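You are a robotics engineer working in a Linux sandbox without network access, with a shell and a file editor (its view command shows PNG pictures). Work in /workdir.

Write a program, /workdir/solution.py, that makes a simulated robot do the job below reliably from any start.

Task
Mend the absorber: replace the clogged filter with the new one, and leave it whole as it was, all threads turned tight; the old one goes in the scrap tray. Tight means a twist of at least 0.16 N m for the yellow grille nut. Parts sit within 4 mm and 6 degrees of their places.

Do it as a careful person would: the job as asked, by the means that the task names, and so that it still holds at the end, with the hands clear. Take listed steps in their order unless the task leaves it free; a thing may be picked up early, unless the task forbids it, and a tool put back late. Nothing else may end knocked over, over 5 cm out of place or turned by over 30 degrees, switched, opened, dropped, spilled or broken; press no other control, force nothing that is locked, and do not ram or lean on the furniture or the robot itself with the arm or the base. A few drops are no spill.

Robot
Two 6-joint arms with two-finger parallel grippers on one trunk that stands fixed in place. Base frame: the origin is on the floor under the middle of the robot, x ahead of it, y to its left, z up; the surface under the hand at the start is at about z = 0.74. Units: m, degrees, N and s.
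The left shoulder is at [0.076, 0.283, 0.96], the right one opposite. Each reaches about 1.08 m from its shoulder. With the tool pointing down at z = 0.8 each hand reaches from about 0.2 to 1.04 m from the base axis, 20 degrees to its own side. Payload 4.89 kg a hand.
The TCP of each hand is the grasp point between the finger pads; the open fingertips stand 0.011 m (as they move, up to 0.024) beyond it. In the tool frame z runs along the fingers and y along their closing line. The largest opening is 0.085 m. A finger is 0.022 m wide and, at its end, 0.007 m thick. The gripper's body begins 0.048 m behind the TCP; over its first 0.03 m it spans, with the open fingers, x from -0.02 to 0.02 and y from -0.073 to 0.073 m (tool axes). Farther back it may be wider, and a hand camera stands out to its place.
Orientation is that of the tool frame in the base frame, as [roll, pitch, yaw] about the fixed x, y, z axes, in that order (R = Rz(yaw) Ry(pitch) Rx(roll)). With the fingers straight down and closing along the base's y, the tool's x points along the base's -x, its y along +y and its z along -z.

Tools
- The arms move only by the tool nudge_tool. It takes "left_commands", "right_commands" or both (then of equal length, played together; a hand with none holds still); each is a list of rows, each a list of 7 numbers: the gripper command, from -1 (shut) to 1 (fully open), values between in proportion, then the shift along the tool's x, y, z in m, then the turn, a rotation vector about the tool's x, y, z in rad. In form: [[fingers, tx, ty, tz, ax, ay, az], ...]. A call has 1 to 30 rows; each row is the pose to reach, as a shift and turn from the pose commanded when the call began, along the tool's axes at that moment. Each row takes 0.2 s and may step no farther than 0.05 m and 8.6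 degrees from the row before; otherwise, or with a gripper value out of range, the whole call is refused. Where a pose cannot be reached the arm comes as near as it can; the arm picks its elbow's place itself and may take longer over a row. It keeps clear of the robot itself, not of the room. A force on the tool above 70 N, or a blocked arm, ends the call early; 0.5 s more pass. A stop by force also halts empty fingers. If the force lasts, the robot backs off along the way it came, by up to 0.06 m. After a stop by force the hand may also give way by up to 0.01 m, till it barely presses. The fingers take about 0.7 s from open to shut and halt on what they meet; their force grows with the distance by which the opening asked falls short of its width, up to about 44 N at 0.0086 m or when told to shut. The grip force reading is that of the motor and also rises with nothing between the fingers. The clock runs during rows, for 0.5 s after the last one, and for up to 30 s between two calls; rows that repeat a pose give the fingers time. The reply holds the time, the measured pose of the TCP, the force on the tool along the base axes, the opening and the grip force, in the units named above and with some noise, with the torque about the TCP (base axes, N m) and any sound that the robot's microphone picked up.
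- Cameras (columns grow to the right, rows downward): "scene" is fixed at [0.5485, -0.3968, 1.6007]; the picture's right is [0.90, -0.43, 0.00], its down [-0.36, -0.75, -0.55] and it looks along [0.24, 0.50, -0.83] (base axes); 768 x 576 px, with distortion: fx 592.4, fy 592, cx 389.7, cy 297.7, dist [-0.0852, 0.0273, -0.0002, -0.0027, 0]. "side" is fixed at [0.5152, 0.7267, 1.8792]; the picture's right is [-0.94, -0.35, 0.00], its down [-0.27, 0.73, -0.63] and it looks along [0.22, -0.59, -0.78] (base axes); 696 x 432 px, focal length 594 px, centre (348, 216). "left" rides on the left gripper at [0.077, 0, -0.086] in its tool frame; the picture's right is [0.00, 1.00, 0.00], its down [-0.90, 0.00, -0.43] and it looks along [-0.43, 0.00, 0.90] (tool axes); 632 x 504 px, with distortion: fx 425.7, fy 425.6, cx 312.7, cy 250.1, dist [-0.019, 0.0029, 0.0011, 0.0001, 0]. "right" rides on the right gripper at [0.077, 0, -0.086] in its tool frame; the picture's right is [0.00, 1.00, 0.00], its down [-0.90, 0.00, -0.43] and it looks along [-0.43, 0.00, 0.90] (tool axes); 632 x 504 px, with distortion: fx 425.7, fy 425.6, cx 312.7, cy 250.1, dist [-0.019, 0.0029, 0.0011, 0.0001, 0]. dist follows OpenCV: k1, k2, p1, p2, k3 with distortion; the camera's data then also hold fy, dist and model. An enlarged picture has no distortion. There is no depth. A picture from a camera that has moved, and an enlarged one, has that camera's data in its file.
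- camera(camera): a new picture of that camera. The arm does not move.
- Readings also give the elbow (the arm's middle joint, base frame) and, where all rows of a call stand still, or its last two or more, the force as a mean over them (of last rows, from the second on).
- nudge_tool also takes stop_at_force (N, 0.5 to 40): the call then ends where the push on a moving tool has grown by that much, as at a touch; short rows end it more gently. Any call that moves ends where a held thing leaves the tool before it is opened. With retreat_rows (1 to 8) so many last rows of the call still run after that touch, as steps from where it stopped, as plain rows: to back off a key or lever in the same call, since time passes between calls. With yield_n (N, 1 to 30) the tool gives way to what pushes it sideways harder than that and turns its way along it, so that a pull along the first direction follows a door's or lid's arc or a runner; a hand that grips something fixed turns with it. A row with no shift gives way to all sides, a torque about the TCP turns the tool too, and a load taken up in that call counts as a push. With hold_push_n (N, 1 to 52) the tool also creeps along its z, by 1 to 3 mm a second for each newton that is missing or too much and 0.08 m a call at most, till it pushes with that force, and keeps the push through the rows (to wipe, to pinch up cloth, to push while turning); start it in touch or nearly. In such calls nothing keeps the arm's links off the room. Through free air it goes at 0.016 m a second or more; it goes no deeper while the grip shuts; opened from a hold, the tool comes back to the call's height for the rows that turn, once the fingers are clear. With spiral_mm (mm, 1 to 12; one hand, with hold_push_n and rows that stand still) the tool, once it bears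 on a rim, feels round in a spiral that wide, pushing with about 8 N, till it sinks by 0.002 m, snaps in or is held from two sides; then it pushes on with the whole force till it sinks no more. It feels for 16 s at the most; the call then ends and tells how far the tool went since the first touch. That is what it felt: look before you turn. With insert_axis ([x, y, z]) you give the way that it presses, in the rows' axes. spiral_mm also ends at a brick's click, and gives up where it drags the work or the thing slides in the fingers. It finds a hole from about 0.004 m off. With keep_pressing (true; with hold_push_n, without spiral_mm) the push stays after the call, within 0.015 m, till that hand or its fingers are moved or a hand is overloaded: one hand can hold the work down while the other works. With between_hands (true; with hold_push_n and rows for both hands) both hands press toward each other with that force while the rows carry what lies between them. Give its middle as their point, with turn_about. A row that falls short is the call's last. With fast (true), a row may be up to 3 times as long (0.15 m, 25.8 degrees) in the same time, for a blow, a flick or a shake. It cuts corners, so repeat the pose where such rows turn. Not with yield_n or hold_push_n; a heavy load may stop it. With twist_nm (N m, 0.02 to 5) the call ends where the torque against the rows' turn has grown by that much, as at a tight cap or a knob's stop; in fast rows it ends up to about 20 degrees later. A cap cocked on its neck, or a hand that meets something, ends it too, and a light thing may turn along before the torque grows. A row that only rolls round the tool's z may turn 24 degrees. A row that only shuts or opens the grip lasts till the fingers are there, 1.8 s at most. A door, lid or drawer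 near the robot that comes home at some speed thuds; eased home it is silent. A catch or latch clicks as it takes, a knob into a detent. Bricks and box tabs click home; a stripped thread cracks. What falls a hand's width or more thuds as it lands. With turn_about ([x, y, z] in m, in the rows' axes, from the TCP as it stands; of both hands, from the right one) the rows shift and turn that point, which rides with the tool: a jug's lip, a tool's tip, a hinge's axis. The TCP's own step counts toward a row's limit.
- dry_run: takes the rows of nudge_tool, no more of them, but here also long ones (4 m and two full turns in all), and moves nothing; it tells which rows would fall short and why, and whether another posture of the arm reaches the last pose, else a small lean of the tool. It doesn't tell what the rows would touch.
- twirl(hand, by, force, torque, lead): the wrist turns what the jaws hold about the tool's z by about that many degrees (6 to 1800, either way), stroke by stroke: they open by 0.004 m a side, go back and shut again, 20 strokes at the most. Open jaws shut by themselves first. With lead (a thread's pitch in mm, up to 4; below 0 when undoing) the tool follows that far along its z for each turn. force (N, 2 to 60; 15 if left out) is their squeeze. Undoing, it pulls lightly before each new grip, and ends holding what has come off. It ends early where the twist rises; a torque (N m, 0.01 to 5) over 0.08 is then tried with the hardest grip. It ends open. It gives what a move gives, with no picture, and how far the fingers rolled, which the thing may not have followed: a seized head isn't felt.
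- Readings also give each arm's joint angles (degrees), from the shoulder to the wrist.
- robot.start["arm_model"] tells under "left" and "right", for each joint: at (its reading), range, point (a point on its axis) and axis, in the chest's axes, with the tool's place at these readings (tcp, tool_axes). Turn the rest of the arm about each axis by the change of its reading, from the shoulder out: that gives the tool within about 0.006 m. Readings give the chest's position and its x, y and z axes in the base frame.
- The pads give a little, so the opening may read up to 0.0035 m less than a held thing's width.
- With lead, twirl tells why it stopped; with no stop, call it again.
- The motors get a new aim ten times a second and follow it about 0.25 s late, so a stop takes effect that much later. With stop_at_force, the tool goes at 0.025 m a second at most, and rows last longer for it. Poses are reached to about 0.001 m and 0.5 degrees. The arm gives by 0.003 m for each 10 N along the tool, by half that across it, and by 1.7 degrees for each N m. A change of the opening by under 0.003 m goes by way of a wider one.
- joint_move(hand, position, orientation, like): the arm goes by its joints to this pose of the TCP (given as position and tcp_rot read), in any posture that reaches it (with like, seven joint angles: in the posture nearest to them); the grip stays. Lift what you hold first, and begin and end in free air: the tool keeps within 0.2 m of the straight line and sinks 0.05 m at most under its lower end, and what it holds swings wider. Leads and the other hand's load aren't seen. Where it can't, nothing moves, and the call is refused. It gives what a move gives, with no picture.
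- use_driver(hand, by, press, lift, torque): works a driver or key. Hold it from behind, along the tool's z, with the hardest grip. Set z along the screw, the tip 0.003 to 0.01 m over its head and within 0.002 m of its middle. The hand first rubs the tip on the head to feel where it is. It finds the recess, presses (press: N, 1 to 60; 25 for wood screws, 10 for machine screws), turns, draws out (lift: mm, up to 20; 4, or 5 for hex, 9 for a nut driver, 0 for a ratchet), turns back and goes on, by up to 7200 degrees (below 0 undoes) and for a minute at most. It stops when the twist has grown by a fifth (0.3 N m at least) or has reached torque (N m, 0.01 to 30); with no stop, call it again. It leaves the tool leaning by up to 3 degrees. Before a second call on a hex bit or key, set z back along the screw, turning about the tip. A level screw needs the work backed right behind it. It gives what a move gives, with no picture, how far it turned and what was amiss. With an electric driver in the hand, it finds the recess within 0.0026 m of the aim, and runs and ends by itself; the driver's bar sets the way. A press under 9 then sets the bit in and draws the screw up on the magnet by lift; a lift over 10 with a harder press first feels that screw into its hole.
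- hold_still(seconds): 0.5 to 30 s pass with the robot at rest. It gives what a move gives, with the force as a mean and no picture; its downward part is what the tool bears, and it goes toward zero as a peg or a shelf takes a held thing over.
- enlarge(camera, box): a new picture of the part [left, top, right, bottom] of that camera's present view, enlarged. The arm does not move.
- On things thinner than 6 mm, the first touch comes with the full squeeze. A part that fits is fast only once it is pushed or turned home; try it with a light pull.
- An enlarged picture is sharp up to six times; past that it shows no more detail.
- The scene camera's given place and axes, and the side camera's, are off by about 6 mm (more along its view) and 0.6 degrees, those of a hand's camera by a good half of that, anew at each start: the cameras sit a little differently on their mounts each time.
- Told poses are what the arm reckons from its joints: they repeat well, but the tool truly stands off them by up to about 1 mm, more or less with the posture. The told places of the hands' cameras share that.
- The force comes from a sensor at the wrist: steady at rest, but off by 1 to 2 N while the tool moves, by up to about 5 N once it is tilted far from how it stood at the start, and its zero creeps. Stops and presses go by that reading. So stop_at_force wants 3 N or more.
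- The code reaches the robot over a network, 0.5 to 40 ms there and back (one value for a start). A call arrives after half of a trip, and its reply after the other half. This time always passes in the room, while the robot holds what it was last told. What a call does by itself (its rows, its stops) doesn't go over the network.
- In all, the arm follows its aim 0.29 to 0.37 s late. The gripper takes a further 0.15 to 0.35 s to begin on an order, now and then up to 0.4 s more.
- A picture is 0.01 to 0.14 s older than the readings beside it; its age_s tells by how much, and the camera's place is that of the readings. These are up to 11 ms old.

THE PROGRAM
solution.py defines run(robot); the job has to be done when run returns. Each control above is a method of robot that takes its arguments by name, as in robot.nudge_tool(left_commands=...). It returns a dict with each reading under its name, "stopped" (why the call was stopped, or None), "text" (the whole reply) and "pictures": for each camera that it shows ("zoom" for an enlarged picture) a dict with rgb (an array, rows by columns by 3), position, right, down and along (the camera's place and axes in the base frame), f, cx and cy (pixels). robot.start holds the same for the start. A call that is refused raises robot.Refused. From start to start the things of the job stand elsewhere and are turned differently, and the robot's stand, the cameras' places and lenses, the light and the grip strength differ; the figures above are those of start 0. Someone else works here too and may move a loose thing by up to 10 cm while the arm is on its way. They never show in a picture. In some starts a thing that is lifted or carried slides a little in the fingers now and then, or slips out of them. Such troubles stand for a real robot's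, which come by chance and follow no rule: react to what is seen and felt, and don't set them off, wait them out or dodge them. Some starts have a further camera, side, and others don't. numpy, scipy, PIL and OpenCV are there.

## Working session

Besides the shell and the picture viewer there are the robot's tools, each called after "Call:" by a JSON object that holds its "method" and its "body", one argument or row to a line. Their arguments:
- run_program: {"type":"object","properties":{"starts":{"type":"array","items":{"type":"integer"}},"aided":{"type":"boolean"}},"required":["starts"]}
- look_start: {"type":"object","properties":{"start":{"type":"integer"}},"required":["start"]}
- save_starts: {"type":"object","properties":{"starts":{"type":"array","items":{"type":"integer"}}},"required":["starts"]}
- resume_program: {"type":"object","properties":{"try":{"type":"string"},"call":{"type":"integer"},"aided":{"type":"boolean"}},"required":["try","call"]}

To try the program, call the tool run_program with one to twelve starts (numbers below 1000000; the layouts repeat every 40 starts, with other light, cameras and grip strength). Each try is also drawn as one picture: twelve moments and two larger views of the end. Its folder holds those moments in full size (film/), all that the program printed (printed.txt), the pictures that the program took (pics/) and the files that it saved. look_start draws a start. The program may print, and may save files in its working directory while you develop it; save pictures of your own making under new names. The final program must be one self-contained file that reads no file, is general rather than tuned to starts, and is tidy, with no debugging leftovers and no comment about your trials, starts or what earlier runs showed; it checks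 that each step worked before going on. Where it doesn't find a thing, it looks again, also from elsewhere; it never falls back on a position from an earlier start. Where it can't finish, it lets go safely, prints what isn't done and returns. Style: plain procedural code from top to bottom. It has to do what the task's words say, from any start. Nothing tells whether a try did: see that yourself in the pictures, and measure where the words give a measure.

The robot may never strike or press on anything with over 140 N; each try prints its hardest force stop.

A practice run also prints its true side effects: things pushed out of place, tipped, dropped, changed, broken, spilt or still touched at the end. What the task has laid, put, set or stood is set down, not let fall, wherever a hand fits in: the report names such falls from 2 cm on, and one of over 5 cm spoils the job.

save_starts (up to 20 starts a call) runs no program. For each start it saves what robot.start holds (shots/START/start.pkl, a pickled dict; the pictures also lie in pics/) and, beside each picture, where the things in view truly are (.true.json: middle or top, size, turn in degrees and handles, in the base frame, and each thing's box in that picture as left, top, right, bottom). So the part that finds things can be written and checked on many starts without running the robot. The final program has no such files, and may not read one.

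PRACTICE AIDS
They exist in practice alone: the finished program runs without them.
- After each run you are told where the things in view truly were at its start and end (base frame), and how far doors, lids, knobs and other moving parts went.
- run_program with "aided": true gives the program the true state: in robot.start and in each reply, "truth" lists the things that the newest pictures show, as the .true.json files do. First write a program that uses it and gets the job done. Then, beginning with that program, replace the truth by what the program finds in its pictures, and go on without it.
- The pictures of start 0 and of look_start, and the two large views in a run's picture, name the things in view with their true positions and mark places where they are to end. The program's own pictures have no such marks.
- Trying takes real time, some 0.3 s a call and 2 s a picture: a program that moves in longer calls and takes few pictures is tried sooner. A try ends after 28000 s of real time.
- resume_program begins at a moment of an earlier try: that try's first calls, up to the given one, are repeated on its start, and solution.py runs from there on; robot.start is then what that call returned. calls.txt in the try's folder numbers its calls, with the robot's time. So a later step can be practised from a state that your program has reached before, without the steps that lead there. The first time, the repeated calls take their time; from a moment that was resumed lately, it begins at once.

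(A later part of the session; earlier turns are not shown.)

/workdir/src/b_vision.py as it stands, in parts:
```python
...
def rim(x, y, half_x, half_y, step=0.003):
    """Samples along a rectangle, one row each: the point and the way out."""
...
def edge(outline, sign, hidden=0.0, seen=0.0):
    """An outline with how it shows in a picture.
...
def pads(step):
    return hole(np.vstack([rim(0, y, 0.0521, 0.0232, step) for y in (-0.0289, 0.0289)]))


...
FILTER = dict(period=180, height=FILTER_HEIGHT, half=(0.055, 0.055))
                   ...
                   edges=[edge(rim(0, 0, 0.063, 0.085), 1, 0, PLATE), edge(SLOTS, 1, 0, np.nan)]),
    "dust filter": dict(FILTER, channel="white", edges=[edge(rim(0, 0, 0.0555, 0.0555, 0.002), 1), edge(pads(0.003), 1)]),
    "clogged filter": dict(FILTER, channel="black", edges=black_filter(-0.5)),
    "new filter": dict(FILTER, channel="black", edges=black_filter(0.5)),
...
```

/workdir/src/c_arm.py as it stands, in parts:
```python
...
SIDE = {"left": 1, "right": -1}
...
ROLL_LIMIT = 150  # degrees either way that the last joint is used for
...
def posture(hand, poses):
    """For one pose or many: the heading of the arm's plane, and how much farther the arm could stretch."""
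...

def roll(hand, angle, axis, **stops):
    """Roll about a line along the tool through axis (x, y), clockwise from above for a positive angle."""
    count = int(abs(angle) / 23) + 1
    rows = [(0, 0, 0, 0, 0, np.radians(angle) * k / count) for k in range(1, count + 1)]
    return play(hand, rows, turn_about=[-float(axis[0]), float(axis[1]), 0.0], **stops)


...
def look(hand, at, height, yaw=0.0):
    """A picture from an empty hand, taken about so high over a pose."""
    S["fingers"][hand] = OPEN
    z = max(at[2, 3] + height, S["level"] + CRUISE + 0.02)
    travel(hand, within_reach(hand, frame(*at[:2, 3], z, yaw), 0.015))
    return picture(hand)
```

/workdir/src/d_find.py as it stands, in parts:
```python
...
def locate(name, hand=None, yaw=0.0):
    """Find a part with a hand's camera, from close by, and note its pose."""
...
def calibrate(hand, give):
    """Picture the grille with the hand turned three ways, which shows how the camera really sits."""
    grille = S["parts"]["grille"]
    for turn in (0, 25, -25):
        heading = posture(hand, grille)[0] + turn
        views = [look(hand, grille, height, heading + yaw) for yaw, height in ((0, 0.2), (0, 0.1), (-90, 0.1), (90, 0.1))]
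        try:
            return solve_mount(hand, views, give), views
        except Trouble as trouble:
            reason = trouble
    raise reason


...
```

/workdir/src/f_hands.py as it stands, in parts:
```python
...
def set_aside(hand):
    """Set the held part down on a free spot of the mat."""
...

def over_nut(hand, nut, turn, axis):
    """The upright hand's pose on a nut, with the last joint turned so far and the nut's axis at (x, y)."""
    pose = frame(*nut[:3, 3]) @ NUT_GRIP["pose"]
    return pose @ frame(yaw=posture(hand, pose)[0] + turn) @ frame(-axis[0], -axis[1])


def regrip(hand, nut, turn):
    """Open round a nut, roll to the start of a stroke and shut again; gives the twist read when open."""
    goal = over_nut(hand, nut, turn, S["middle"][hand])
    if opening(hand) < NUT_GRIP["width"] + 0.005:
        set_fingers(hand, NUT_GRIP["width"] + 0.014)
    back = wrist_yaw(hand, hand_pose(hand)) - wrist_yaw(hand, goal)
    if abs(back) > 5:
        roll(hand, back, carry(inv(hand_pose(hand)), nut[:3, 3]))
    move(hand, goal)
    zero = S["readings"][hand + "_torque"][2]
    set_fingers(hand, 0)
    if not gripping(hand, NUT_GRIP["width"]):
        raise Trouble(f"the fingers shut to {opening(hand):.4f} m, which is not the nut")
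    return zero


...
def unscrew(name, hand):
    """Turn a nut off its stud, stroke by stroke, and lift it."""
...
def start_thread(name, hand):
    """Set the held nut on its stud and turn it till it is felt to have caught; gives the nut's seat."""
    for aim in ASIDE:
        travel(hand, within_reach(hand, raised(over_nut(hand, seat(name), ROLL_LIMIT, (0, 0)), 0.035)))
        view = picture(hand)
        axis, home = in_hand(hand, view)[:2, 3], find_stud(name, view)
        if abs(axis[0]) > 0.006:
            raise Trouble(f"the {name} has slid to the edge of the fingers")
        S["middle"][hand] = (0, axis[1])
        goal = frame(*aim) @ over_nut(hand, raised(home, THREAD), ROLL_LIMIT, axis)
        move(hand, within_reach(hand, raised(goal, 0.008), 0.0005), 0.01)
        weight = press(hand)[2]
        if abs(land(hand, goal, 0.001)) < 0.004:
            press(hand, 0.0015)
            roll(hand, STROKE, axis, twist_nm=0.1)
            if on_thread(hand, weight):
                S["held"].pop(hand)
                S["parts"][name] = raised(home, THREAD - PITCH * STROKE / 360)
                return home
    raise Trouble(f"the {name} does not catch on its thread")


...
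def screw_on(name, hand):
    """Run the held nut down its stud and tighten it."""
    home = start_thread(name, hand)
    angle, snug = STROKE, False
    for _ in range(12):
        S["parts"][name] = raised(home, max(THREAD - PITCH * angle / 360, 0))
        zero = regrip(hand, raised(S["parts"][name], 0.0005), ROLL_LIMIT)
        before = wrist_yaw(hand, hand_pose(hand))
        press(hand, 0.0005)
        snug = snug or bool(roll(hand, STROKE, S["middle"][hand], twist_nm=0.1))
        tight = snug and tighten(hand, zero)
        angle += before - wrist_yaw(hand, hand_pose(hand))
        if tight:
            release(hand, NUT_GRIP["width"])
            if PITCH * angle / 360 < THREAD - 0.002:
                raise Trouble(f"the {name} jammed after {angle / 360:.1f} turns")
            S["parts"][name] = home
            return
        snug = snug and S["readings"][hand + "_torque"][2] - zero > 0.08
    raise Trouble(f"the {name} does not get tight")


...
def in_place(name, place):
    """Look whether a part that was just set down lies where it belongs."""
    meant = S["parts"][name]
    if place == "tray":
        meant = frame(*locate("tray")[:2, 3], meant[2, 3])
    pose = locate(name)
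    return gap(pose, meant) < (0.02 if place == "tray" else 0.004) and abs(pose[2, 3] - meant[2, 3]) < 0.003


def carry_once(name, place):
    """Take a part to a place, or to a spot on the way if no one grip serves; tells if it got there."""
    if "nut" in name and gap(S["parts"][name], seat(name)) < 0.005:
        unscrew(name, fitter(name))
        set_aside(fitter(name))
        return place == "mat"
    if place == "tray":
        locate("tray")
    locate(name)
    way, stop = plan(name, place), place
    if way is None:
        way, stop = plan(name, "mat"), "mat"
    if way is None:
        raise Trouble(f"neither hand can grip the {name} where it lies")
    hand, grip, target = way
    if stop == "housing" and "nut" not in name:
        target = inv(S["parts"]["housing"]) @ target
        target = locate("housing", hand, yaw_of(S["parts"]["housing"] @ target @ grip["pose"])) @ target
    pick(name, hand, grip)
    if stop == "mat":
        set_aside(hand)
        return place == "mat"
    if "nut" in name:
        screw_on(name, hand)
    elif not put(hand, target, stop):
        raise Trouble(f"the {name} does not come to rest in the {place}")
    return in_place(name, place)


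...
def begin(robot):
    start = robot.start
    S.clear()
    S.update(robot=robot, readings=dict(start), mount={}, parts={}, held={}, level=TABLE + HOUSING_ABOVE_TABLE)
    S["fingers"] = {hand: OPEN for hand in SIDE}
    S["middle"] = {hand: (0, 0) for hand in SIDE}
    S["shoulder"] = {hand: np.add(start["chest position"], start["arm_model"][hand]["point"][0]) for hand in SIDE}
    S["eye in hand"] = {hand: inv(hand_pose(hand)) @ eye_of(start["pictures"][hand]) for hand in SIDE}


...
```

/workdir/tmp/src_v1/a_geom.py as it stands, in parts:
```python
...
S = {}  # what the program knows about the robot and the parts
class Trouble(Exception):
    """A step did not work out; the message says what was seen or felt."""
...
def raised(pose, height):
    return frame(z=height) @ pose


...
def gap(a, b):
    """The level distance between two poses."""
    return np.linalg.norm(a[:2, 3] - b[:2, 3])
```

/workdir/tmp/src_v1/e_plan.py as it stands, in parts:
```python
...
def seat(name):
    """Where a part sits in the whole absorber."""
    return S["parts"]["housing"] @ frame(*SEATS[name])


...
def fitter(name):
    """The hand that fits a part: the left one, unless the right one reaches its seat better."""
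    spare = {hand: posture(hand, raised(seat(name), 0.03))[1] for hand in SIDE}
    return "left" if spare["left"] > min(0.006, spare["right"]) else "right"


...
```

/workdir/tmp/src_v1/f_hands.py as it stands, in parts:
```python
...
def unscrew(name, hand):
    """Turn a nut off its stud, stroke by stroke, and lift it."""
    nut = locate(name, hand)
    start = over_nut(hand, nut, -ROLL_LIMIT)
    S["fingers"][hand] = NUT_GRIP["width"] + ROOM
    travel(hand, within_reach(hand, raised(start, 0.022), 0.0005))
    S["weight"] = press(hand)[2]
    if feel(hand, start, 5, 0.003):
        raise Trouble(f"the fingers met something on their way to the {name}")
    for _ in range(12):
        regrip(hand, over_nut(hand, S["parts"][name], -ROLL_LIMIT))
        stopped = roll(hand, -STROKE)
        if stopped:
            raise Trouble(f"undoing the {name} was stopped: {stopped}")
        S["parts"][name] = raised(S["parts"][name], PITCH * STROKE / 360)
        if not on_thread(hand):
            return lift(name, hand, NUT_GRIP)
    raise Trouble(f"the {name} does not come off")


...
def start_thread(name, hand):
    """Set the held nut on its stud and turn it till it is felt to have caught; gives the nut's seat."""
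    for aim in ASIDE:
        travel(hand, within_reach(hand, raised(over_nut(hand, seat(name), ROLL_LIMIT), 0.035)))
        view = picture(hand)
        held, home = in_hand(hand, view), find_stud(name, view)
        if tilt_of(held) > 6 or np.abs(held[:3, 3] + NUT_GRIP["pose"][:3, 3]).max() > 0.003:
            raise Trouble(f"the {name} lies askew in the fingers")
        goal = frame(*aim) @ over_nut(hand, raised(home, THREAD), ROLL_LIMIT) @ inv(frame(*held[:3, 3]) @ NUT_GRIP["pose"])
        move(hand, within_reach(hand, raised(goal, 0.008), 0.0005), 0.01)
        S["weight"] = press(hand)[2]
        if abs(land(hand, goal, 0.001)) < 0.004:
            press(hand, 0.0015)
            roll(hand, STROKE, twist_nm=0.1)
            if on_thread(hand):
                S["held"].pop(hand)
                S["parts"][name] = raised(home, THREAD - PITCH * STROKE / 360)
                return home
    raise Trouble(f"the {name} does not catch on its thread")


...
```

```bash
cd /workdir && python - <<'E'
p='src/b_vision.py'; s=open(p).read()
s=s.replace('''    "dust filter": dict(FILTER, channel="white", edges=[edge(rim(0, 0, 0.0555, 0.0555, 0.002), 1), edge(pads(0.003), 1)]),''',
'''    "dust filter": dict(FILTER, channel="white",
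                        edges=[edge(rim(0, 0, 0.0553, 0.0553, 0.004), 1), edge(pads(0.002), 1)]),''')
open(p,'w').write(s)

p='src/d_find.py'; s=open(p).read()
s=s.replace('''    grille = S["parts"]["grille"]
    for turn in (0, 25, -25):
        heading = posture(hand, grille)[0] + turn
        views = [look(hand, grille, height, heading + yaw) for yaw, height in ((0, 0.2), (0, 0.1), (-90, 0.1), (90, 0.1))]
''','''    grille = S["parts"]["grille"]
    heading, spare = posture(hand, raised(grille, 0.1))
    spread = np.degrees(np.arcsin(0.08 / max(0.015 - spare, 0.08)))  # less where the hand looks on from afar
    for turn in (0, 0.3, -0.3):
        views = [look(hand, grille, height, heading + spread * (side + turn))
                 for side, height in ((0, 0.2), (0, 0.1), (-1, 0.1), (1, 0.1))]
''')
open(p,'w').write(s)

p='src/c_arm.py'; s=open(p).read()
s=s.replace("def roll(hand, angle, axis, **stops):","def roll(hand, angle, axis=(0, 0), **stops):")
open(p,'w').write(s)

p='src/f_hands.py'; s=open(p).read()
s=s.replace("def over_nut(hand, nut, turn, axis):","def over_nut(hand, nut, turn, axis=(0, 0)):")
s=s.replace(', S["middle"][hand])',')').replace(', S["middle"][hand], twist',', twist')
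s=s.replace('''        if abs(axis[0]) > 0.006:
            raise Trouble(f"the {name} has slid to the edge of the fingers")
        S["middle"][hand] = (0, axis[1])
''','''        if np.linalg.norm(axis) > 0.002:
            raise Trouble(f"the {name} has slid in the fingers")
''')
s=s.replace('''    S["middle"] = {hand: (0, 0) for hand in SIDE}\n''','')
s=s.replace("over_nut(hand, seat(name), ROLL_LIMIT, (0, 0))","over_nut(hand, seat(name), ROLL_LIMIT)")
s=s.replace('''over_nut(hand, locate(name, hand), -ROLL_LIMIT)''','''over_nut(hand, S["parts"][name], -ROLL_LIMIT)''')
s=s.replace('''    if "nut" in name and gap(S["parts"][name], seat(name)) < 0.005:
        unscrew(name, fitter(name))
        set_aside(fitter(name))
        return place == "mat"
    if place == "tray":
        locate("tray")
    locate(name)
''','''    if place == "tray":
        locate("tray")
    locate(name, fitter(name) if on_stud(name) else None)
    if on_stud(name):
        unscrew(name, fitter(name))
        set_aside(fitter(name))
        return place == "mat"
''')
s=s.replace('''def over_nut(''','''def on_stud(name):
    return "nut" in name and gap(S["parts"][name], seat(name)) < 0.005


def over_nut(''')
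open(p,'w').write(s)
E
grep -n middle src/*.py; ./build.sh; awk '/^snapshot 301/,/^snapshot 394/' runs/019_start4/log.txt | cut -c1-170 | sed -n 14,120p
```

```text
src/a_geom.py:3:Poses are 4 x 4 matrices in the base frame. Every part has its origin in the middle of its top
src/e_plan.py:94:    for middle, width, depth, offsets, cost in lines:
src/e_plan.py:96:            tips = middle @ frame(yaw=flip) @ frame(x=offset, z=0.011 * abs(np.sin(np.radians(lean))) - depth)
1266 solution.py
   309 t617 l n6 [0.6895 0.1260 0.8042] yaw 0.1 lean 0.1 0.1 F[-0.4, -0.1, 0.1] Tz0.03 w0.0267 q6 14 {'stop_at_force': 12} 
> screw_on right nut left
> start_thread right nut left
   310 t622 l n22 [0.8144 0.0992 0.8989] yaw 128.7 lean 0.1 -0.3 F[-0.5, -0.3, 0.1] Tz0.04 w0.0267 q6 142  
   311 t624 l n4 [0.8228 0.0982 0.8929] yaw 136.3 lean -0.1 0.1 F[0.2, 0.2, 0.1] Tz0.06 w0.0267 q6 150  
   312 picture left
  true in hand right nut [ 0.0002  0.0033 -0.0196] yaw -148.0 tilt 0 nominal [0.0000 0.0000 -0.0097] yaw 0.0 lean 0.0 0.0
> in_hand left
< in_hand [-0.0005 0.0018 -0.0097] yaw 0.0 lean -0.0 -0.0
  agreement [0.98 0.76]
> find_stud right nut
< find_stud [0.8228 0.0981 0.8484] yaw 0.0 lean 0.0 0.0
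   313 t625 l n4 [0.8236 0.0993 0.8717] yaw 136.8 lean 0.2 -0.3 F[-0.2, -0.2, 0.8] Tz0.06 w0.0267 q6 150  
   314 t627 l n3 [0.8235 0.0993 0.8717] yaw 136.8 lean 0.1 -0.2 F[-0.23, -0.42, 0.67] Tz0.06 w0.0267 q6 150  
   315 t628 l n3 [0.8235 0.0993 0.8717] yaw 136.8 lean 0.1 -0.2 F[-0.11, -0.6, 0.99] Tz0.06 w0.0267 q6 150  
   316 t630 l n7 [0.8243 0.0998 0.8649] yaw 136.3 lean 0.1 -0.2 F[0.2, 0.3, 1.2] Tz0.05 w0.0267 q6 150 {'stop_at_force': 4} STOP stopped in row 7 (left hand): touch; the 
   317 t631 l n3 [0.8244 0.0998 0.8649] yaw 136.3 lean -0.2 0.2 F[0.08, -0.15, 2.89] Tz0.07 w0.0267 q6 150  
   318 t632 l n4 [0.8242 0.0998 0.8649] yaw 136.3 lean -0.0 0.0 F[0.1, 0.1, 1.8] Tz0.05 w0.0267 q6 150 {'stop_at_force': 4} STOP stopped in row 4 (left hand): touch; the 
   319 t634 l n3 [0.8242 0.0998 0.8649] yaw 136.3 lean 0.0 -0.1 F[-0.12, 0.84, 3.49] Tz0.04 w0.0267 q6 150  
   320 t635 l n4 [0.8239 0.0999 0.8649] yaw 136.3 lean 0.1 -0.1 F[-0.2, 0.0, 2.0] Tz0.02 w0.0267 q6 150 {'stop_at_force': 4} STOP stopped in row 4 (left hand): touch; the
   321 t636 l n3 [0.8239 0.1000 0.8649] yaw 136.3 lean 0.1 -0.1 F[-0.28, 0.07, 2.8] Tz0.02 w0.0267 q6 150  
   322 t637 l n4 [0.8239 0.0999 0.8649] yaw 136.3 lean 0.1 -0.1 F[0.3, -0.3, 1.5] Tz0.03 w0.0267 q6 150 {'stop_at_force': 4} STOP stopped in row 3 (left hand): touch; the
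   323 t639 l n3 [0.8238 0.0999 0.8649] yaw 136.3 lean 0.1 -0.1 F[0.11, 0.13, 2.59] Tz0.03 w0.0267 q6 150  
   324 t640 l n3 [0.8239 0.0999 0.8648] yaw 136.3 lean 0.0 -0.1 F[-0.35, 0.35, 6.01] Tz0.04 w0.0267 q6 150  
   325 t645 l n14 [0.8192 0.0961 0.8634] yaw -163.5 lean -0.1 0.4 F[-7.8, -7.9, 3.8] Tz0.04 w0.0267 q6 -150 {'twist_nm': 0.1} 
   326 t646 l n3 [0.8192 0.0963 0.8635] yaw -163.6 lean -0.3 0.5 F[-9.54, -7.67, 2.48] Tz0.04 w0.0267 q6 -150  
   327 t647 l n3 [0.8194 0.0964 0.8636] yaw -163.7 lean -0.4 0.6 F[-8.97, -7.49, 0.4] Tz0.0 w0.0267 q6 -150  
   328 t648 l n3 [0.8193 0.0964 0.8635] yaw -163.7 lean -0.3 0.7 F[-6.35, -7.05, -3.41] Tz0.02 w0.0267 q6 -150  
   329 t650 l n3 [0.8193 0.0964 0.8635] yaw -163.7 lean -0.4 0.6 F[-6.44, -6.78, -2.01] Tz0.02 w0.0267 q6 -150  
< start_thread [0.8228 0.0981 0.8484] yaw 0.0 lean 0.0 0.0
   330 t652 l n3 [0.8193 0.0964 0.8635] yaw -163.7 lean -0.4 0.6 F[0.21, -0.57, 0.51] Tz0.06 w0.0419 q6 -150  
   331 t656 l n14 [0.8223 0.1041 0.8657] yaw 136.6 lean 0.2 0.4 F[-0.1, 0.7, 0.9] Tz0.06 w0.0419 q6 150  
   332 t656 l n2 [0.8242 0.0993 0.8627] yaw 136.6 lean 0.1 -0.3 F[-0.6, 0.2, 0.4] Tz0.05 w0.0419 q6 150  
   333 t658 l n3 [0.8215 0.0964 0.8635] yaw 136.4 lean -0.1 -0.0 F[-5.26, -3.51, 1.27] Tz0.05 w0.0267 q6 150  
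   334 t660 l n3 [0.8215 0.0964 0.8635] yaw 136.5 lean -0.1 -0.1 F[-7.1, -5.27, 1.44] Tz0.07 w0.0267 q6 150  
   335 t663 l n14 [0.8217 0.0973 0.8625] yaw -163.7 lean -0.2 -0.2 F[-3.2, -5.3, 0.9] Tz0.09 w0.0267 q6 -150 {'twist_nm': 0.1} 
   336 t666 l n3 [0.8217 0.0973 0.8625] yaw -163.9 lean -0.2 -0.2 F[-0.32, -0.28, 0.42] Tz0.06 w0.0419 q6 -150  
   337 t669 l n14 [0.8224 0.1010 0.8626] yaw 136.7 lean -0.1 -0.2 F[-0.7, -0.9, 0.6] Tz0.04 w0.0419 q6 150  
   338 t670 l n2 [0.8236 0.0990 0.8629] yaw 136.7 lean -0.1 -0.2 F[-0.1, -0.2, 0.1] Tz0.06 w0.0419 q6 150  
   339 t672 l n3 [0.8213 0.0970 0.8630] yaw 136.6 lean -0.2 0.2 F[-5.18, -3.14, 1.19] Tz0.02 w0.0267 q6 150  
   340 t673 l n3 [0.8214 0.0969 0.8630] yaw 136.5 lean -0.3 0.3 F[-7.21, -4.47, 1.38] Tz0.0 w0.0267 q6 150  
   341 t677 l n14 [0.8210 0.0972 0.8625] yaw -65.2 lean 0.3 -0.2 F[-0.3, -0.7, 1.2] Tz0.13 w0.0267 q6 -52 {'twist_nm': 0.1} STOP stopped in row 12 (left hand): the torque
> tighten left 0.06
   342 t678 l n1 [0.8210 0.0972 0.8625] yaw -65.5 lean 0.3 -0.2 F[0.5, -0.6, 0.8] Tz0.1 w0.0267 q6 -52  
   343 t679 l n1 [0.8211 0.0972 0.8625] yaw -70.6 lean 0.3 -0.2 F[-0.2, -0.1, 0.1] Tz0.08 w0.0267 q6 -57  
   344 t680 l n1 [0.8211 0.0972 0.8624] yaw -75.7 lean 0.3 -0.2 F[0.3, 0.0, 0.8] Tz0.06 w0.0267 q6 -62  
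   345 t681 l n1 [0.8211 0.0972 0.8624] yaw -80.6 lean 0.3 -0.4 F[0.8, -1.4, -0.4] Tz0.07 w0.0267 q6 -67  
   346 t682 l n1 [0.8211 0.0973 0.8624] yaw -85.6 lean 0.2 -0.4 F[3.3, -3.7, 0.9] Tz0.08 w0.0267 q6 -72  
   347 t683 l n1 [0.8211 0.0973 0.8624] yaw -90.4 lean 0.2 -0.4 F[1.9, -2.6, 0.3] Tz0.07 w0.0267 q6 -77  
   348 t684 l n1 [0.8211 0.0973 0.8624] yaw -95.4 lean 0.2 -0.4 F[2.3, -2.8, 0.3] Tz0.08 w0.0267 q6 -82  
   349 t684 l n1 [0.8211 0.0973 0.8624] yaw -100.7 lean 0.1 -0.4 F[2.3, -2.3, 0.7] Tz0.09 w0.0267 q6 -87  
   350 t685 l n1 [0.8211 0.0973 0.8624] yaw -105.5 lean 0.2 -0.5 F[2.1, -3.2, 0.3] Tz0.07 w0.0267 q6 -92  
   351 t686 l n1 [0.8212 0.0973 0.8623] yaw -110.7 lean 0.2 -0.5 F[-0.3, -3.9, 0.0] Tz0.05 w0.0267 q6 -97  
   352 t687 l n1 [0.8213 0.0974 0.8623] yaw -115.8 lean 0.0 -0.4 F[-0.8, -4.1, -0.2] Tz0.04 w0.0267 q6 -102  
   353 t688 l n1 [0.8213 0.0974 0.8623] yaw -120.5 lean 0.1 -0.3 F[-0.2, -3.9, 0.4] Tz0.08 w0.0271 q6 -107  
   354 t689 l n1 [0.8213 0.0974 0.8623] yaw -125.8 lean 0.0 -0.3 F[-0.4, -3.6, 0.0] Tz0.08 w0.0271 q6 -112  
< tighten False
   355 t691 l n3 [0.8206 0.0997 0.8626] yaw -125.8 lean 0.2 -0.0 F[-0.12, -1.56, -0.21] Tz0.04 w0.0419 q6 -112  
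   356 t694 l n12 [0.8253 0.0991 0.8622] yaw 136.5 lean 0.0 -0.1 F[-1.1, -0.6, -0.2] Tz0.06 w0.0419 q6 150  
   357 t695 l n2 [0.8238 0.0997 0.8618] yaw 136.4 lean 0.1 -0.1 F[-0.4, -0.7, 0.7] Tz0.05 w0.0419 q6 150  
   358 t697 l n3 [0.8217 0.0968 0.8621] yaw 136.3 lean -0.2 0.3 F[-6.33, -4.64, 0.86] Tz0.06 w0.0277 q6 150  
   359 t698 l n3 [0.8217 0.0968 0.8621] yaw 136.3 lean -0.3 0.4 F[-8.42, -6.88, 1.95] Tz0.02 w0.0277 q6 150  
   360 t704 l n14 [0.8215 0.0970 0.8610] yaw -163.6 lean 0.0 0.0 F[-0.3, -7.5, -0.1] Tz0.08 w0.0277 q6 -150 {'twist_nm': 0.1} 
   361 t706 l n3 [0.8215 0.0970 0.8610] yaw -163.7 lean 0.0 0.0 F[-0.01, -1.19, 0.27] Tz0.07 w0.0422 q6 -150  
   362 t710 l n14 [0.8219 0.1019 0.8611] yaw 136.7 lean 0.3 0.0 F[-0.1, -0.1, 0.2] Tz0.05 w0.0422 q6 150  
   363 t711 l n2 [0.8235 0.0991 0.8614] yaw 136.6 lean 0.4 -0.1 F[0.7, 0.6, 0.0] Tz0.06 w0.0422 q6 150  
   364 t713 l n3 [0.8216 0.0971 0.8618] yaw 136.3 lean -0.1 0.1 F[-3.07, -2.78, 0.91] Tz0.05 w0.0277 q6 150  
   365 t714 l n3 [0.8216 0.0971 0.8618] yaw 136.3 lean -0.1 0.1 F[-7.18, -2.73, 2.78] Tz0.01 w0.0277 q6 150  
   366 t720 l n14 [0.8214 0.0974 0.8610] yaw -164.0 lean -0.2 0.0 F[-2.1, -5.0, 0.3] Tz0.06 w0.0277 q6 -150 {'twist_nm': 0.1} 
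   367 t722 l n3 [0.8214 0.0973 0.8610] yaw -164.2 lean -0.2 0.0 F[-0.11, -0.77, -0.38] Tz0.04 w0.0422 q6 -151  
   368 t725 l n14 [0.8221 0.1013 0.8605] yaw 136.9 lean -0.1 0.1 F[0.8, -0.5, 0.3] Tz0.05 w0.0422 q6 150  
   369 t726 l n2 [0.8246 0.0993 0.8603] yaw 136.4 lean 0.1 -0.3 F[-0.1, 0.0, 0.1] Tz0.03 w0.0422 q6 150  
   370 t728 l n3 [0.8220 0.0966 0.8610] yaw 136.4 lean -0.1 -0.0 F[-3.81, -4.07, 1.25] Tz0.09 w0.0277 q6 150  
   371 t730 l n3 [0.8220 0.0966 0.8610] yaw 136.4 lean -0.1 -0.1 F[-5.24, -6.16, 1.91] Tz0.09 w0.0277 q6 150  
   372 t733 l n14 [0.8222 0.0977 0.8600] yaw -163.8 lean -0.2 -0.2 F[1.2, -3.0, 0.3] Tz0.08 w0.0277 q6 -150 {'twist_nm': 0.1} 
   373 t736 l n3 [0.8219 0.0998 0.8601] yaw -163.3 lean 0.3 0.2 F[0.75, -2.18, 0.18] Tz0.06 w0.0422 q6 -150  
   374 t739 l n14 [0.8246 0.0998 0.8595] yaw 136.2 lean 0.4 -0.2 F[-0.4, -0.6, 0.2] Tz0.07 w0.0422 q6 150  
   375 t740 l n2 [0.8236 0.0993 0.8597] yaw 136.2 lean -0.4 -0.1 F[0.3, -0.6, 0.1] Tz0.05 w0.0422 q6 150  
   376 t742 l n3 [0.8216 0.0971 0.8603] yaw 136.1 lean -0.5 0.2 F[-4.28, -3.91, 1.16] Tz0.06 w0.0277 q6 150  
   377 t743 l n3 [0.8216 0.0971 0.8603] yaw 136.1 lean -0.6 0.3 F[-4.68, -5.65, 2.21] Tz0.04 w0.0277 q6 150  
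   378 t747 l n14 [0.8216 0.0975 0.8593] yaw -163.9 lean -0.2 -0.1 F[-2.4, -3.6, 2.7] Tz0.08 w0.0277 q6 -150 {'twist_nm': 0.1} 
   379 t749 l n3 [0.8216 0.0974 0.8593] yaw -164.1 lean -0.2 -0.1 F[0.0, 0.26, 0.12] Tz0.06 w0.0422 q6 -150  
   380 t752 l n14 [0.8222 0.1009 0.8590] yaw 137.0 lean -0.4 -0.1 F[-0.1, -0.6, -0.2] Tz0.05 w0.0422 q6 150  
   381 t753 l n2 [0.8234 0.0992 0.8587] yaw 136.5 lean 0.1 0.1 F[0.1, -0.4, 0.5] Tz0.05 w0.0422 q6 150  
   382 t755 l n3 [0.8216 0.0972 0.8591] yaw 136.4 lean -0.1 0.5 F[-4.87, -3.14, 1.21] Tz0.03 w0.0277 q6 150  
   383 t757 l n3 [0.8216 0.0972 0.8591] yaw 136.4 lean -0.2 0.4 F[-6.6, -4.47, 1.17] Tz0.04 w0.0277 q6 150  
   384 t759 l n14 [0.8216 0.0974 0.8580] yaw 26.3 lean 0.3 0.6 F[0.1, 0.3, -0.7] Tz-0.03 w0.0271 q6 40 {'twist_nm': 0.1} STOP stopped in row 7 (left hand): the torque gre
> tighten left 0.05
   385 t760 l n1 [0.8216 0.0973 0.8580] yaw 25.8 lean 0.4 0.6 F[-0.7, 1.2, 1.1] Tz0.24 w0.0267 q6 40  
   386 t761 l n1 [0.8216 0.0973 0.8580] yaw 20.8 lean 0.4 0.6 F[-1.3, 0.9, 1.4] Tz0.27 w0.0271 q6 35  
   387 t762 l n1 [0.8216 0.0973 0.8579] yaw 15.9 lean 0.5 0.5 F[1.9, 1.3, 0.8] Tz0.35 w0.0271 q6 30  
   388 t762 l n1 [0.8215 0.0972 0.8579] yaw 14.1 lean 0.5 0.3 F[2.8, 1.2, 0.3] Tz0.25 w0.0271 q6 28  
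   389 t763 l n1 [0.8214 0.0972 0.8579] yaw 9.1 lean 0.4 0.5 F[2.9, 0.4, 0.3] Tz0.39 w0.0271 q6 23  
   390 t764 l n1 [0.8213 0.0972 0.8579] yaw 7.0 lean 0.5 0.4 F[2.3, 1.5, 0.3] Tz0.39 w0.0271 q6 21  
< tighten True
   391 t766 l n3 [0.8205 0.0965 0.8581] yaw 6.4 lean 0.2 0.8 F[0.74, -0.1, 0.18] Tz0.04 w0.0459 q6 20  
   392 t768 l n5 [0.8206 0.0969 0.8881] yaw 6.4 lean 0.2 0.7 F[-0.3, -0.9, -0.1] Tz0.04 w0.0459 q6 20  
> in_place right nut housing
> locate right nut
   393 t770 l n6 [0.8226 0.0975 0.9693] yaw -0.2 lean 0.2 -0.0 F[-0.3, -0.1, 0.3] Tz0.05 w0.0851 q6 13  
   394 picture left
  recognise right nut r 0.12 [0.8225 0.0984 0.8484] yaw 0.0 lean 0.0 0.0 [1. 1.] T[0.689, 0.21, 0.76] yaw 64.0 tilt 0 T[0.821, 0.098, 0.839] yaw 173.0 tilt 0 0.3s
< locate [0.8225 0.0984 0.8484] yaw 0.0 lean 0.0 0.0
< in_place True
> bring left nut housing
snapshot 394 left nut housing
```

Call:
{"method": "run_program", "body": {
  "starts": [17,20,21,7,25,31,11,32,22,36,2,10],
  "aided": true
}}

```text
start 17: the program ran to its end; ended at 826 s after 408 calls; force stops 0; side effects: none; picture: runs/020_start17/film.png
truly, at the start (base frame, m): new filter middle [1.004, -0.05, 0.761], turned 108.0 degrees; white dust filter middle [0.92, 0.22, 0.817], turned -90.0 degrees; blue grille middle [0.92, 0.22, 0.837], turned -90.0 degrees; yellow grille nut middle [0.92, 0.293, 0.839], turned -90.0 degrees; yellow grille nut middle [0.92, 0.147, 0.839], turned -90.0 degrees; scrap tray top [0.838, -0.05, 0.756], turned -90.0 degrees; scrap tray middle [0.838, -0.05, 0.763], turned -90.0 degrees; absorber housing middle [0.92, 0.22, 0.795], turned -90.0 degrees; absorber work board middle [0.91, 0.22, 0.75], turned -90.0 degrees
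truly, at the end (base frame, m): new filter middle [0.921, 0.22, 0.799], turned 90.0 degrees; white dust filter middle [0.92, 0.22, 0.817], turned -90.0 degrees; blue grille middle [0.921, 0.22, 0.837], turned -90.0 degrees; yellow grille nut middle [0.921, 0.293, 0.839], turned -78.0 degrees; yellow grille nut middle [0.92, 0.147, 0.839], turned -100.0 degrees; clogged filter middle [0.837, -0.051, 0.765], turned -90.0 degrees; scrap tray top [0.838, -0.05, 0.756], turned -90.0 degrees
The filter is changed, the absorber is whole and both nuts are tight.

start 20: the program ran to its end; ended at 1409 s after 489 calls; force stops 0; side effects: none; picture: runs/020_start20/film.png
truly, at the start (base frame, m): new filter middle [1.005, 0.025, 0.761], turned -90.0 degrees; white dust filter middle [0.92, 0.22, 0.817], turned -90.0 degrees; blue grille middle [0.92, 0.22, 0.837], turned -90.0 degrees; yellow grille nut middle [0.92, 0.293, 0.839], turned -90.0 degrees; yellow grille nut middle [0.92, 0.147, 0.839], turned -90.0 degrees; scrap tray top [0.838, -0.05, 0.756], turned -90.0 degrees; scrap tray middle [0.838, -0.05, 0.763], turned -90.0 degrees; absorber housing middle [0.92, 0.22, 0.795], turned -90.0 degrees
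truly, at the end (base frame, m): new filter middle [1.005, 0.025, 0.761], turned -90.0 degrees; white dust filter middle [0.821, 0.57, 0.761], turned -90.0 degrees; blue grille middle [0.955, 0.5, 0.762], turned -90.0 degrees; yellow grille nut middle [0.787, 0.258, 0.76], turned 61.0 degrees; yellow grille nut middle [0.788, 0.173, 0.76], turned 72.0 degrees; clogged filter middle [0.92, 0.22, 0.799], turned -90.0 degrees; scrap tray top [0.838, -0.05, 0.756], turned -90.0 degrees
Starting over with the clogged filter: the clogged filter has slipped out of the fingers.
Starting over with the clogged filter: the clogged filter is not to be seen.
Starting over with the clogged filter: the clogged filter is not to be seen.
Starting over with the clogged filter: the clogged filter is not to be seen.
Starting over with the clogged filter: the clogged filter is not to be seen.
Starting over with the clogged filter: the clogged filter is not to be seen.
Starting over with the clogged filter: the clogged filter is not to be seen.
Starting over with the clogged filter: the clogged filter is not to be seen.
Stopped: the clogged filter is not to be seen.
Not done: clogged filter to the tray, new filter to the housing, dust filter to the housing, grille to the housing, right nut to the housing, left nut to the housing.

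start 21: the program ran to its end; ended at 992 s after 520 calls; force stops 0; side effects: none; picture: runs/020_start21/film.png
truly, at the start (base frame, m): new filter middle [1.005, 0.025, 0.761], turned -90.0 degrees; white dust filter middle [0.92, 0.22, 0.817], turned -90.0 degrees; blue grille middle [0.92, 0.22, 0.837], turned -90.0 degrees; yellow grille nut middle [0.92, 0.293, 0.839], turned -90.0 degrees; yellow grille nut middle [0.92, 0.147, 0.839], turned -90.0 degrees; scrap tray top [0.838, -0.05, 0.756], turned -90.0 degrees; scrap tray middle [0.838, -0.05, 0.763], turned -90.0 degrees
truly, at the end (base frame, m): new filter middle [0.92, 0.219, 0.799], turned -90.0 degrees; white dust filter middle [0.92, 0.219, 0.817], turned -91.0 degrees; blue grille middle [0.92, 0.219, 0.837], turned -90.0 degrees; yellow grille nut middle [0.92, 0.292, 0.839], turned -93.0 degrees; yellow grille nut middle [0.92, 0.146, 0.839], turned -70.0 degrees; clogged filter middle [0.834, -0.051, 0.765], turned -90.0 degrees; scrap tray top [0.838, -0.05, 0.756], turned -90.0 degrees
Starting over with the new filter: the new filter has slipped out of the fingers.
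Starting over with the new filter: the new filter does not come to rest in the housing.
Starting over with the new filter: the fingers shut to 0.0029 m, which is not the new filter.
Starting over with the dust filter: the dust filter has slipped out of the fingers.
The filter is changed, the absorber is whole and both nuts are tight.

start 7: the program ran to its end; ended at 804 s after 388 calls; force stops 0; side effects: none; picture: runs/020_start7/film.png
truly, at the start (base frame, m): new filter middle [0.955, -0.075, 0.761], turned -90.0 degrees; white dust filter middle [0.87, 0.12, 0.817], turned -90.0 degrees; blue grille middle [0.87, 0.12, 0.837], turned -90.0 degrees; yellow grille nut middle [0.87, 0.193, 0.839], turned -90.0 degrees; yellow grille nut middle [0.87, 0.047, 0.839], turned -90.0 degrees; scrap tray top [0.788, -0.15, 0.756], turned -90.0 degrees; scrap tray middle [0.788, -0.15, 0.763], turned -90.0 degrees; absorber housing middle [0.87, 0.12, 0.795], turned -90.0 degrees
truly, at the end (base frame, m): new filter middle [0.871, 0.119, 0.799], turned -90.0 degrees; white dust filter middle [0.869, 0.12, 0.817], turned -91.0 degrees; blue grille middle [0.87, 0.119, 0.837], turned -90.0 degrees; yellow grille nut middle [0.87, 0.193, 0.839], turned -76.0 degrees; yellow grille nut middle [0.87, 0.047, 0.839], turned -48.0 degrees; clogged filter middle [0.788, -0.15, 0.765], turned -90.0 degrees; scrap tray top [0.788, -0.15, 0.756], turned -90.0 degrees
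The filter is changed, the absorber is whole and both nuts are tight.

start 25: the program ran to its end; ended at 903 s after 469 calls; force stops 0; side effects: none; picture: runs/020_start25/film.png
truly, at the start (base frame, m): new filter middle [0.955, -0.025, 0.761], turned -90.0 degrees; white dust filter middle [0.87, 0.17, 0.817], turned -90.0 degrees; blue grille middle [0.87, 0.17, 0.837], turned -90.0 degrees; yellow grille nut middle [0.87, 0.243, 0.839], turned -90.0 degrees; yellow grille nut middle [0.87, 0.097, 0.839], turned -90.0 degrees; scrap tray top [0.788, -0.1, 0.756], turned -90.0 degrees; scrap tray middle [0.788, -0.1, 0.763], turned -90.0 degrees
truly, at the end (base frame, m): new filter middle [0.87, 0.168, 0.799], turned -90.0 degrees; white dust filter middle [0.871, 0.169, 0.817], turned -90.0 degrees; blue grille middle [0.871, 0.17, 0.837], turned -90.0 degrees; yellow grille nut middle [0.871, 0.242, 0.839], turned -66.0 degrees; yellow grille nut middle [0.87, 0.096, 0.839], turned -77.0 degrees; clogged filter middle [0.788, -0.1, 0.765], turned -90.0 degrees; scrap tray top [0.788, -0.1, 0.756], turned -90.0 degrees
Starting over with the grille: the fingers shut to 0.0000 m, which is not the grille.
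Starting over with the left nut: the left nut has slid in the fingers.
The filter is changed, the absorber is whole and both nuts are tight.

start 31: the program ran to its end; ended at 820 s after 407 calls; force stops 0; side effects: none; picture: runs/020_start31/film.png
truly, at the start (base frame, m): new filter middle [0.941, -0.156, 0.761], turned 0.0 degrees; white dust filter middle [0.87, 0.12, 0.817], turned -90.0 degrees; blue grille middle [0.87, 0.12, 0.837], turned -90.0 degrees; yellow grille nut middle [0.87, 0.193, 0.839], turned -90.0 degrees; yellow grille nut middle [0.87, 0.047, 0.839], turned -90.0 degrees; scrap tray top [0.788, -0.15, 0.756], turned -90.0 degrees; scrap tray middle [0.788, -0.15, 0.763], turned -90.0 degrees
truly, at the end (base frame, m): new filter middle [0.871, 0.118, 0.799], turned -90.0 degrees; white dust filter middle [0.871, 0.119, 0.817], turned -90.0 degrees; blue grille middle [0.871, 0.119, 0.837], turned -90.0 degrees; yellow grille nut middle [0.87, 0.192, 0.839], turned -73.0 degrees; yellow grille nut middle [0.87, 0.046, 0.839], turned -46.0 degrees; clogged filter middle [0.789, -0.15, 0.765], turned -90.0 degrees; scrap tray top [0.788, -0.15, 0.756], turned -90.0 degrees
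Starting over with the grille: the grille is no longer where it was seen.
The filter is changed, the absorber is whole and both nuts are tight.

start 11: the program ran to its end; ended at 1540 s after 443 calls; force stops 0; side effects: none; picture: runs/020_start11/film.png
truly, at the start (base frame, m): new filter middle [0.955, 0.025, 0.761], turned -90.0 degrees; white dust filter middle [0.87, 0.22, 0.817], turned -90.0 degrees; blue grille middle [0.87, 0.22, 0.837], turned -90.0 degrees; yellow grille nut middle [0.87, 0.293, 0.839], turned -90.0 degrees; yellow grille nut middle [0.87, 0.147, 0.839], turned -90.0 degrees; scrap tray top [0.788, -0.05, 0.756], turned -90.0 degrees; scrap tray middle [0.788, -0.05, 0.763], turned -90.0 degrees; absorber housing middle [0.87, 0.22, 0.795], turned -90.0 degrees
truly, at the end (base frame, m): new filter middle [0.955, 0.025, 0.761], turned -90.0 degrees; white dust filter middle [0.87, 0.22, 0.817], turned -90.0 degrees; blue grille middle [0.885, 0.326, 0.822], turned -90.0 degrees; yellow grille nut middle [0.738, 0.259, 0.76], turned 60.0 degrees; yellow grille nut middle [0.737, 0.175, 0.76], turned 73.0 degrees; scrap tray top [0.788, -0.05, 0.756], turned -90.0 degrees
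Starting over with the grille: the grille has slipped out of the fingers.
Starting over with the grille: the grille is not to be seen.
Starting over with the grille: the grille is not to be seen.
Starting over with the grille: the grille is not to be seen.
Starting over with the grille: the grille is not to be seen.
Starting over with the grille: the grille is not to be seen.
Starting over with the grille: the grille is not to be seen.
Starting over with the grille: the grille is not to be seen.
Stopped: the grille is not to be seen.
Not done: grille to the mat, dust filter to the mat, clogged filter to the tray, new filter to the housing, dust filter to the housing, grille to the housing, right nut to the housing, left nut to the housing.

start 32: the program ran to its end; ended at 919 s after 440 calls; force stops 0; side effects: none; picture: runs/020_start32/film.png
truly, at the start (base frame, m): new filter middle [0.949, -0.159, 0.761], turned -11.0 degrees; white dust filter middle [0.87, 0.07, 0.817], turned -90.0 degrees; blue grille middle [0.87, 0.07, 0.837], turned -90.0 degrees; yellow grille nut middle [0.87, 0.143, 0.839], turned -90.0 degrees; yellow grille nut middle [0.87, -0.003, 0.839], turned -90.0 degrees; scrap tray top [0.788, -0.2, 0.756], turned -90.0 degrees; scrap tray middle [0.788, -0.2, 0.763], turned -90.0 degrees
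truly, at the end (base frame, m): new filter middle [0.871, 0.07, 0.799], turned -90.0 degrees; white dust filter middle [0.871, 0.07, 0.817], turned -90.0 degrees; blue grille middle [0.871, 0.069, 0.837], turned -90.0 degrees; yellow grille nut middle [0.87, 0.142, 0.839], turned -68.0 degrees; yellow grille nut middle [0.87, -0.004, 0.839], turned -117.0 degrees; clogged filter middle [0.788, -0.201, 0.765], turned -90.0 degrees; scrap tray top [0.788, -0.2, 0.756], turned -90.0 degrees
Starting over with the right nut: the right nut has slid in the fingers.
Starting over with the left nut: the left nut has slid in the fingers.
The filter is changed, the absorber is whole and both nuts are tight.

start 22: the program ran to its end; ended at 774 s after 391 calls; force stops 0; side effects: none; picture: runs/020_start22/film.png
truly, at the start (base frame, m): new filter middle [0.955, 0.025, 0.761], turned -90.0 degrees; white dust filter middle [0.87, 0.22, 0.817], turned -90.0 degrees; blue grille middle [0.87, 0.22, 0.837], turned -90.0 degrees; yellow grille nut middle [0.87, 0.293, 0.839], turned -90.0 degrees; yellow grille nut middle [0.87, 0.147, 0.839], turned -90.0 degrees; scrap tray top [0.788, -0.05, 0.756], turned -90.0 degrees; scrap tray middle [0.788, -0.05, 0.763], turned -90.0 degrees
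truly, at the end (base frame, m): new filter middle [0.871, 0.22, 0.799], turned -91.0 degrees; white dust filter middle [0.871, 0.219, 0.817], turned -90.0 degrees; blue grille middle [0.87, 0.22, 0.837], turned -90.0 degrees; yellow grille nut middle [0.871, 0.292, 0.839], turned -77.0 degrees; yellow grille nut middle [0.87, 0.146, 0.839], turned -67.0 degrees; clogged filter middle [0.789, -0.051, 0.765], turned -90.0 degrees; scrap tray top [0.788, -0.05, 0.756], turned -90.0 degrees
Starting over with the dust filter: the fingers shut to 0.0030 m, which is not the dust filter.
The filter is changed, the absorber is whole and both nuts are tight.

start 36: the program ran to its end; ended at 781 s after 384 calls; force stops 0; side effects: none; picture: runs/020_start36/film.png
truly, at the start (base frame, m): new filter middle [0.957, 0.04, 0.761], turned -90.0 degrees; white dust filter middle [0.87, 0.22, 0.817], turned -90.0 degrees; blue grille middle [0.87, 0.22, 0.837], turned -90.0 degrees; yellow grille nut middle [0.87, 0.293, 0.839], turned -90.0 degrees; yellow grille nut middle [0.87, 0.147, 0.839], turned -90.0 degrees; scrap tray top [0.788, -0.05, 0.756], turned -90.0 degrees; scrap tray middle [0.788, -0.05, 0.763], turned -90.0 degrees; absorber housing middle [0.87, 0.22, 0.795], turned -90.0 degrees
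truly, at the end (base frame, m): new filter middle [0.87, 0.22, 0.799], turned -90.0 degrees; white dust filter middle [0.871, 0.219, 0.817], turned -90.0 degrees; blue grille middle [0.871, 0.219, 0.837], turned -90.0 degrees; yellow grille nut middle [0.87, 0.292, 0.839], turned -78.0 degrees; yellow grille nut middle [0.87, 0.146, 0.839], turned -72.0 degrees; clogged filter middle [0.788, -0.051, 0.765], turned -90.0 degrees; scrap tray top [0.788, -0.05, 0.756], turned -90.0 degrees
The filter is changed, the absorber is whole and both nuts are tight.

start 2: the program ran to its end; ended at 891 s after 432 calls; force stops 0; side effects: none; picture: runs/020_start2/film.png
truly, at the start (base frame, m): new filter middle [0.919, -0.097, 0.761], turned -88.0 degrees; white dust filter middle [0.82, 0.07, 0.817], turned -90.0 degrees; blue grille middle [0.82, 0.07, 0.837], turned -90.0 degrees; yellow grille nut middle [0.82, 0.143, 0.839], turned -90.0 degrees; yellow grille nut middle [0.82, -0.003, 0.839], turned -90.0 degrees; scrap tray top [0.738, -0.2, 0.756], turned -90.0 degrees; scrap tray middle [0.738, -0.2, 0.763], turned -90.0 degrees; absorber housing middle [0.82, 0.07, 0.795], turned -90.0 degrees
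truly, at the end (base frame, m): new filter middle [0.82, 0.071, 0.799], turned -90.0 degrees; white dust filter middle [0.819, 0.071, 0.817], turned -90.0 degrees; blue grille middle [0.821, 0.07, 0.837], turned -90.0 degrees; yellow grille nut middle [0.82, 0.143, 0.839], turned -72.0 degrees; yellow grille nut middle [0.82, -0.003, 0.839], turned -53.0 degrees; clogged filter middle [0.734, -0.2, 0.765], turned -90.0 degrees; scrap tray top [0.738, -0.2, 0.756], turned -90.0 degrees; teal t-shirt middle [0.729, 0.685, 0.778], its own corners (two of the hem, then the upper outer ends) [[0.738, 0.807, 0.746], [0.719, 0.658, 0.745], [0.786, 0.679, 0.745], [0.753, 0.723, 0.75]], the middle of its top edge [0.755, 0.727, 0.77], 18% lying open; laundry basket middle [0.725, 0.69, 0.78], turned -90.0 degrees
Starting over with the grille: the grille did not come up with the fingers.
Starting over with the right nut: the fingers shut to 0.0000 m, which is not the right nut.
Starting over with the left nut: the left nut has slid in the fingers.
The filter is changed, the absorber is whole and both nuts are tight.

start 10: the program ran to its end; ended at 826 s after 402 calls; force stops 0; side effects: none; picture: runs/020_start10/film.png
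truly, at the start (base frame, m): new filter middle [0.955, -0.175, 0.761], turned -90.0 degrees; white dust filter middle [0.87, 0.02, 0.817], turned -90.0 degrees; blue grille middle [0.87, 0.02, 0.837], turned -90.0 degrees; yellow grille nut middle [0.87, 0.093, 0.839], turned -90.0 degrees; yellow grille nut middle [0.87, -0.053, 0.839], turned -90.0 degrees; scrap tray top [0.788, -0.25, 0.756], turned -90.0 degrees; scrap tray middle [0.788, -0.25, 0.763], turned -90.0 degrees; absorber housing middle [0.87, 0.02, 0.795], turned -90.0 degrees
truly, at the end (base frame, m): new filter middle [0.872, 0.02, 0.799], turned -90.0 degrees; white dust filter middle [0.872, 0.02, 0.817], turned -90.0 degrees; blue grille middle [0.87, 0.02, 0.837], turned -90.0 degrees; yellow grille nut middle [0.871, 0.093, 0.839], turned -47.0 degrees; yellow grille nut middle [0.87, -0.053, 0.839], turned -107.0 degrees; clogged filter middle [0.788, -0.249, 0.765], turned -90.0 degrees; scrap tray top [0.788, -0.25, 0.756], turned -90.0 degrees; teal t-shirt middle [0.779, 0.635, 0.778], its own corners (two of the hem, then the upper outer ends) [[0.788, 0.757, 0.746], [0.769, 0.608, 0.745], [0.836, 0.629, 0.745], [0.803, 0.673, 0.75]], the middle of its top edge [0.805, 0.677, 0.77], 18% lying open; laundry basket middle [0.775, 0.64, 0.78], turned -90.0 degrees
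Starting over with the new filter: the fingers shut to 0.0000 m, which is not the new filter.
The filter is changed, the absorber is whole and both nuts are tight.
```

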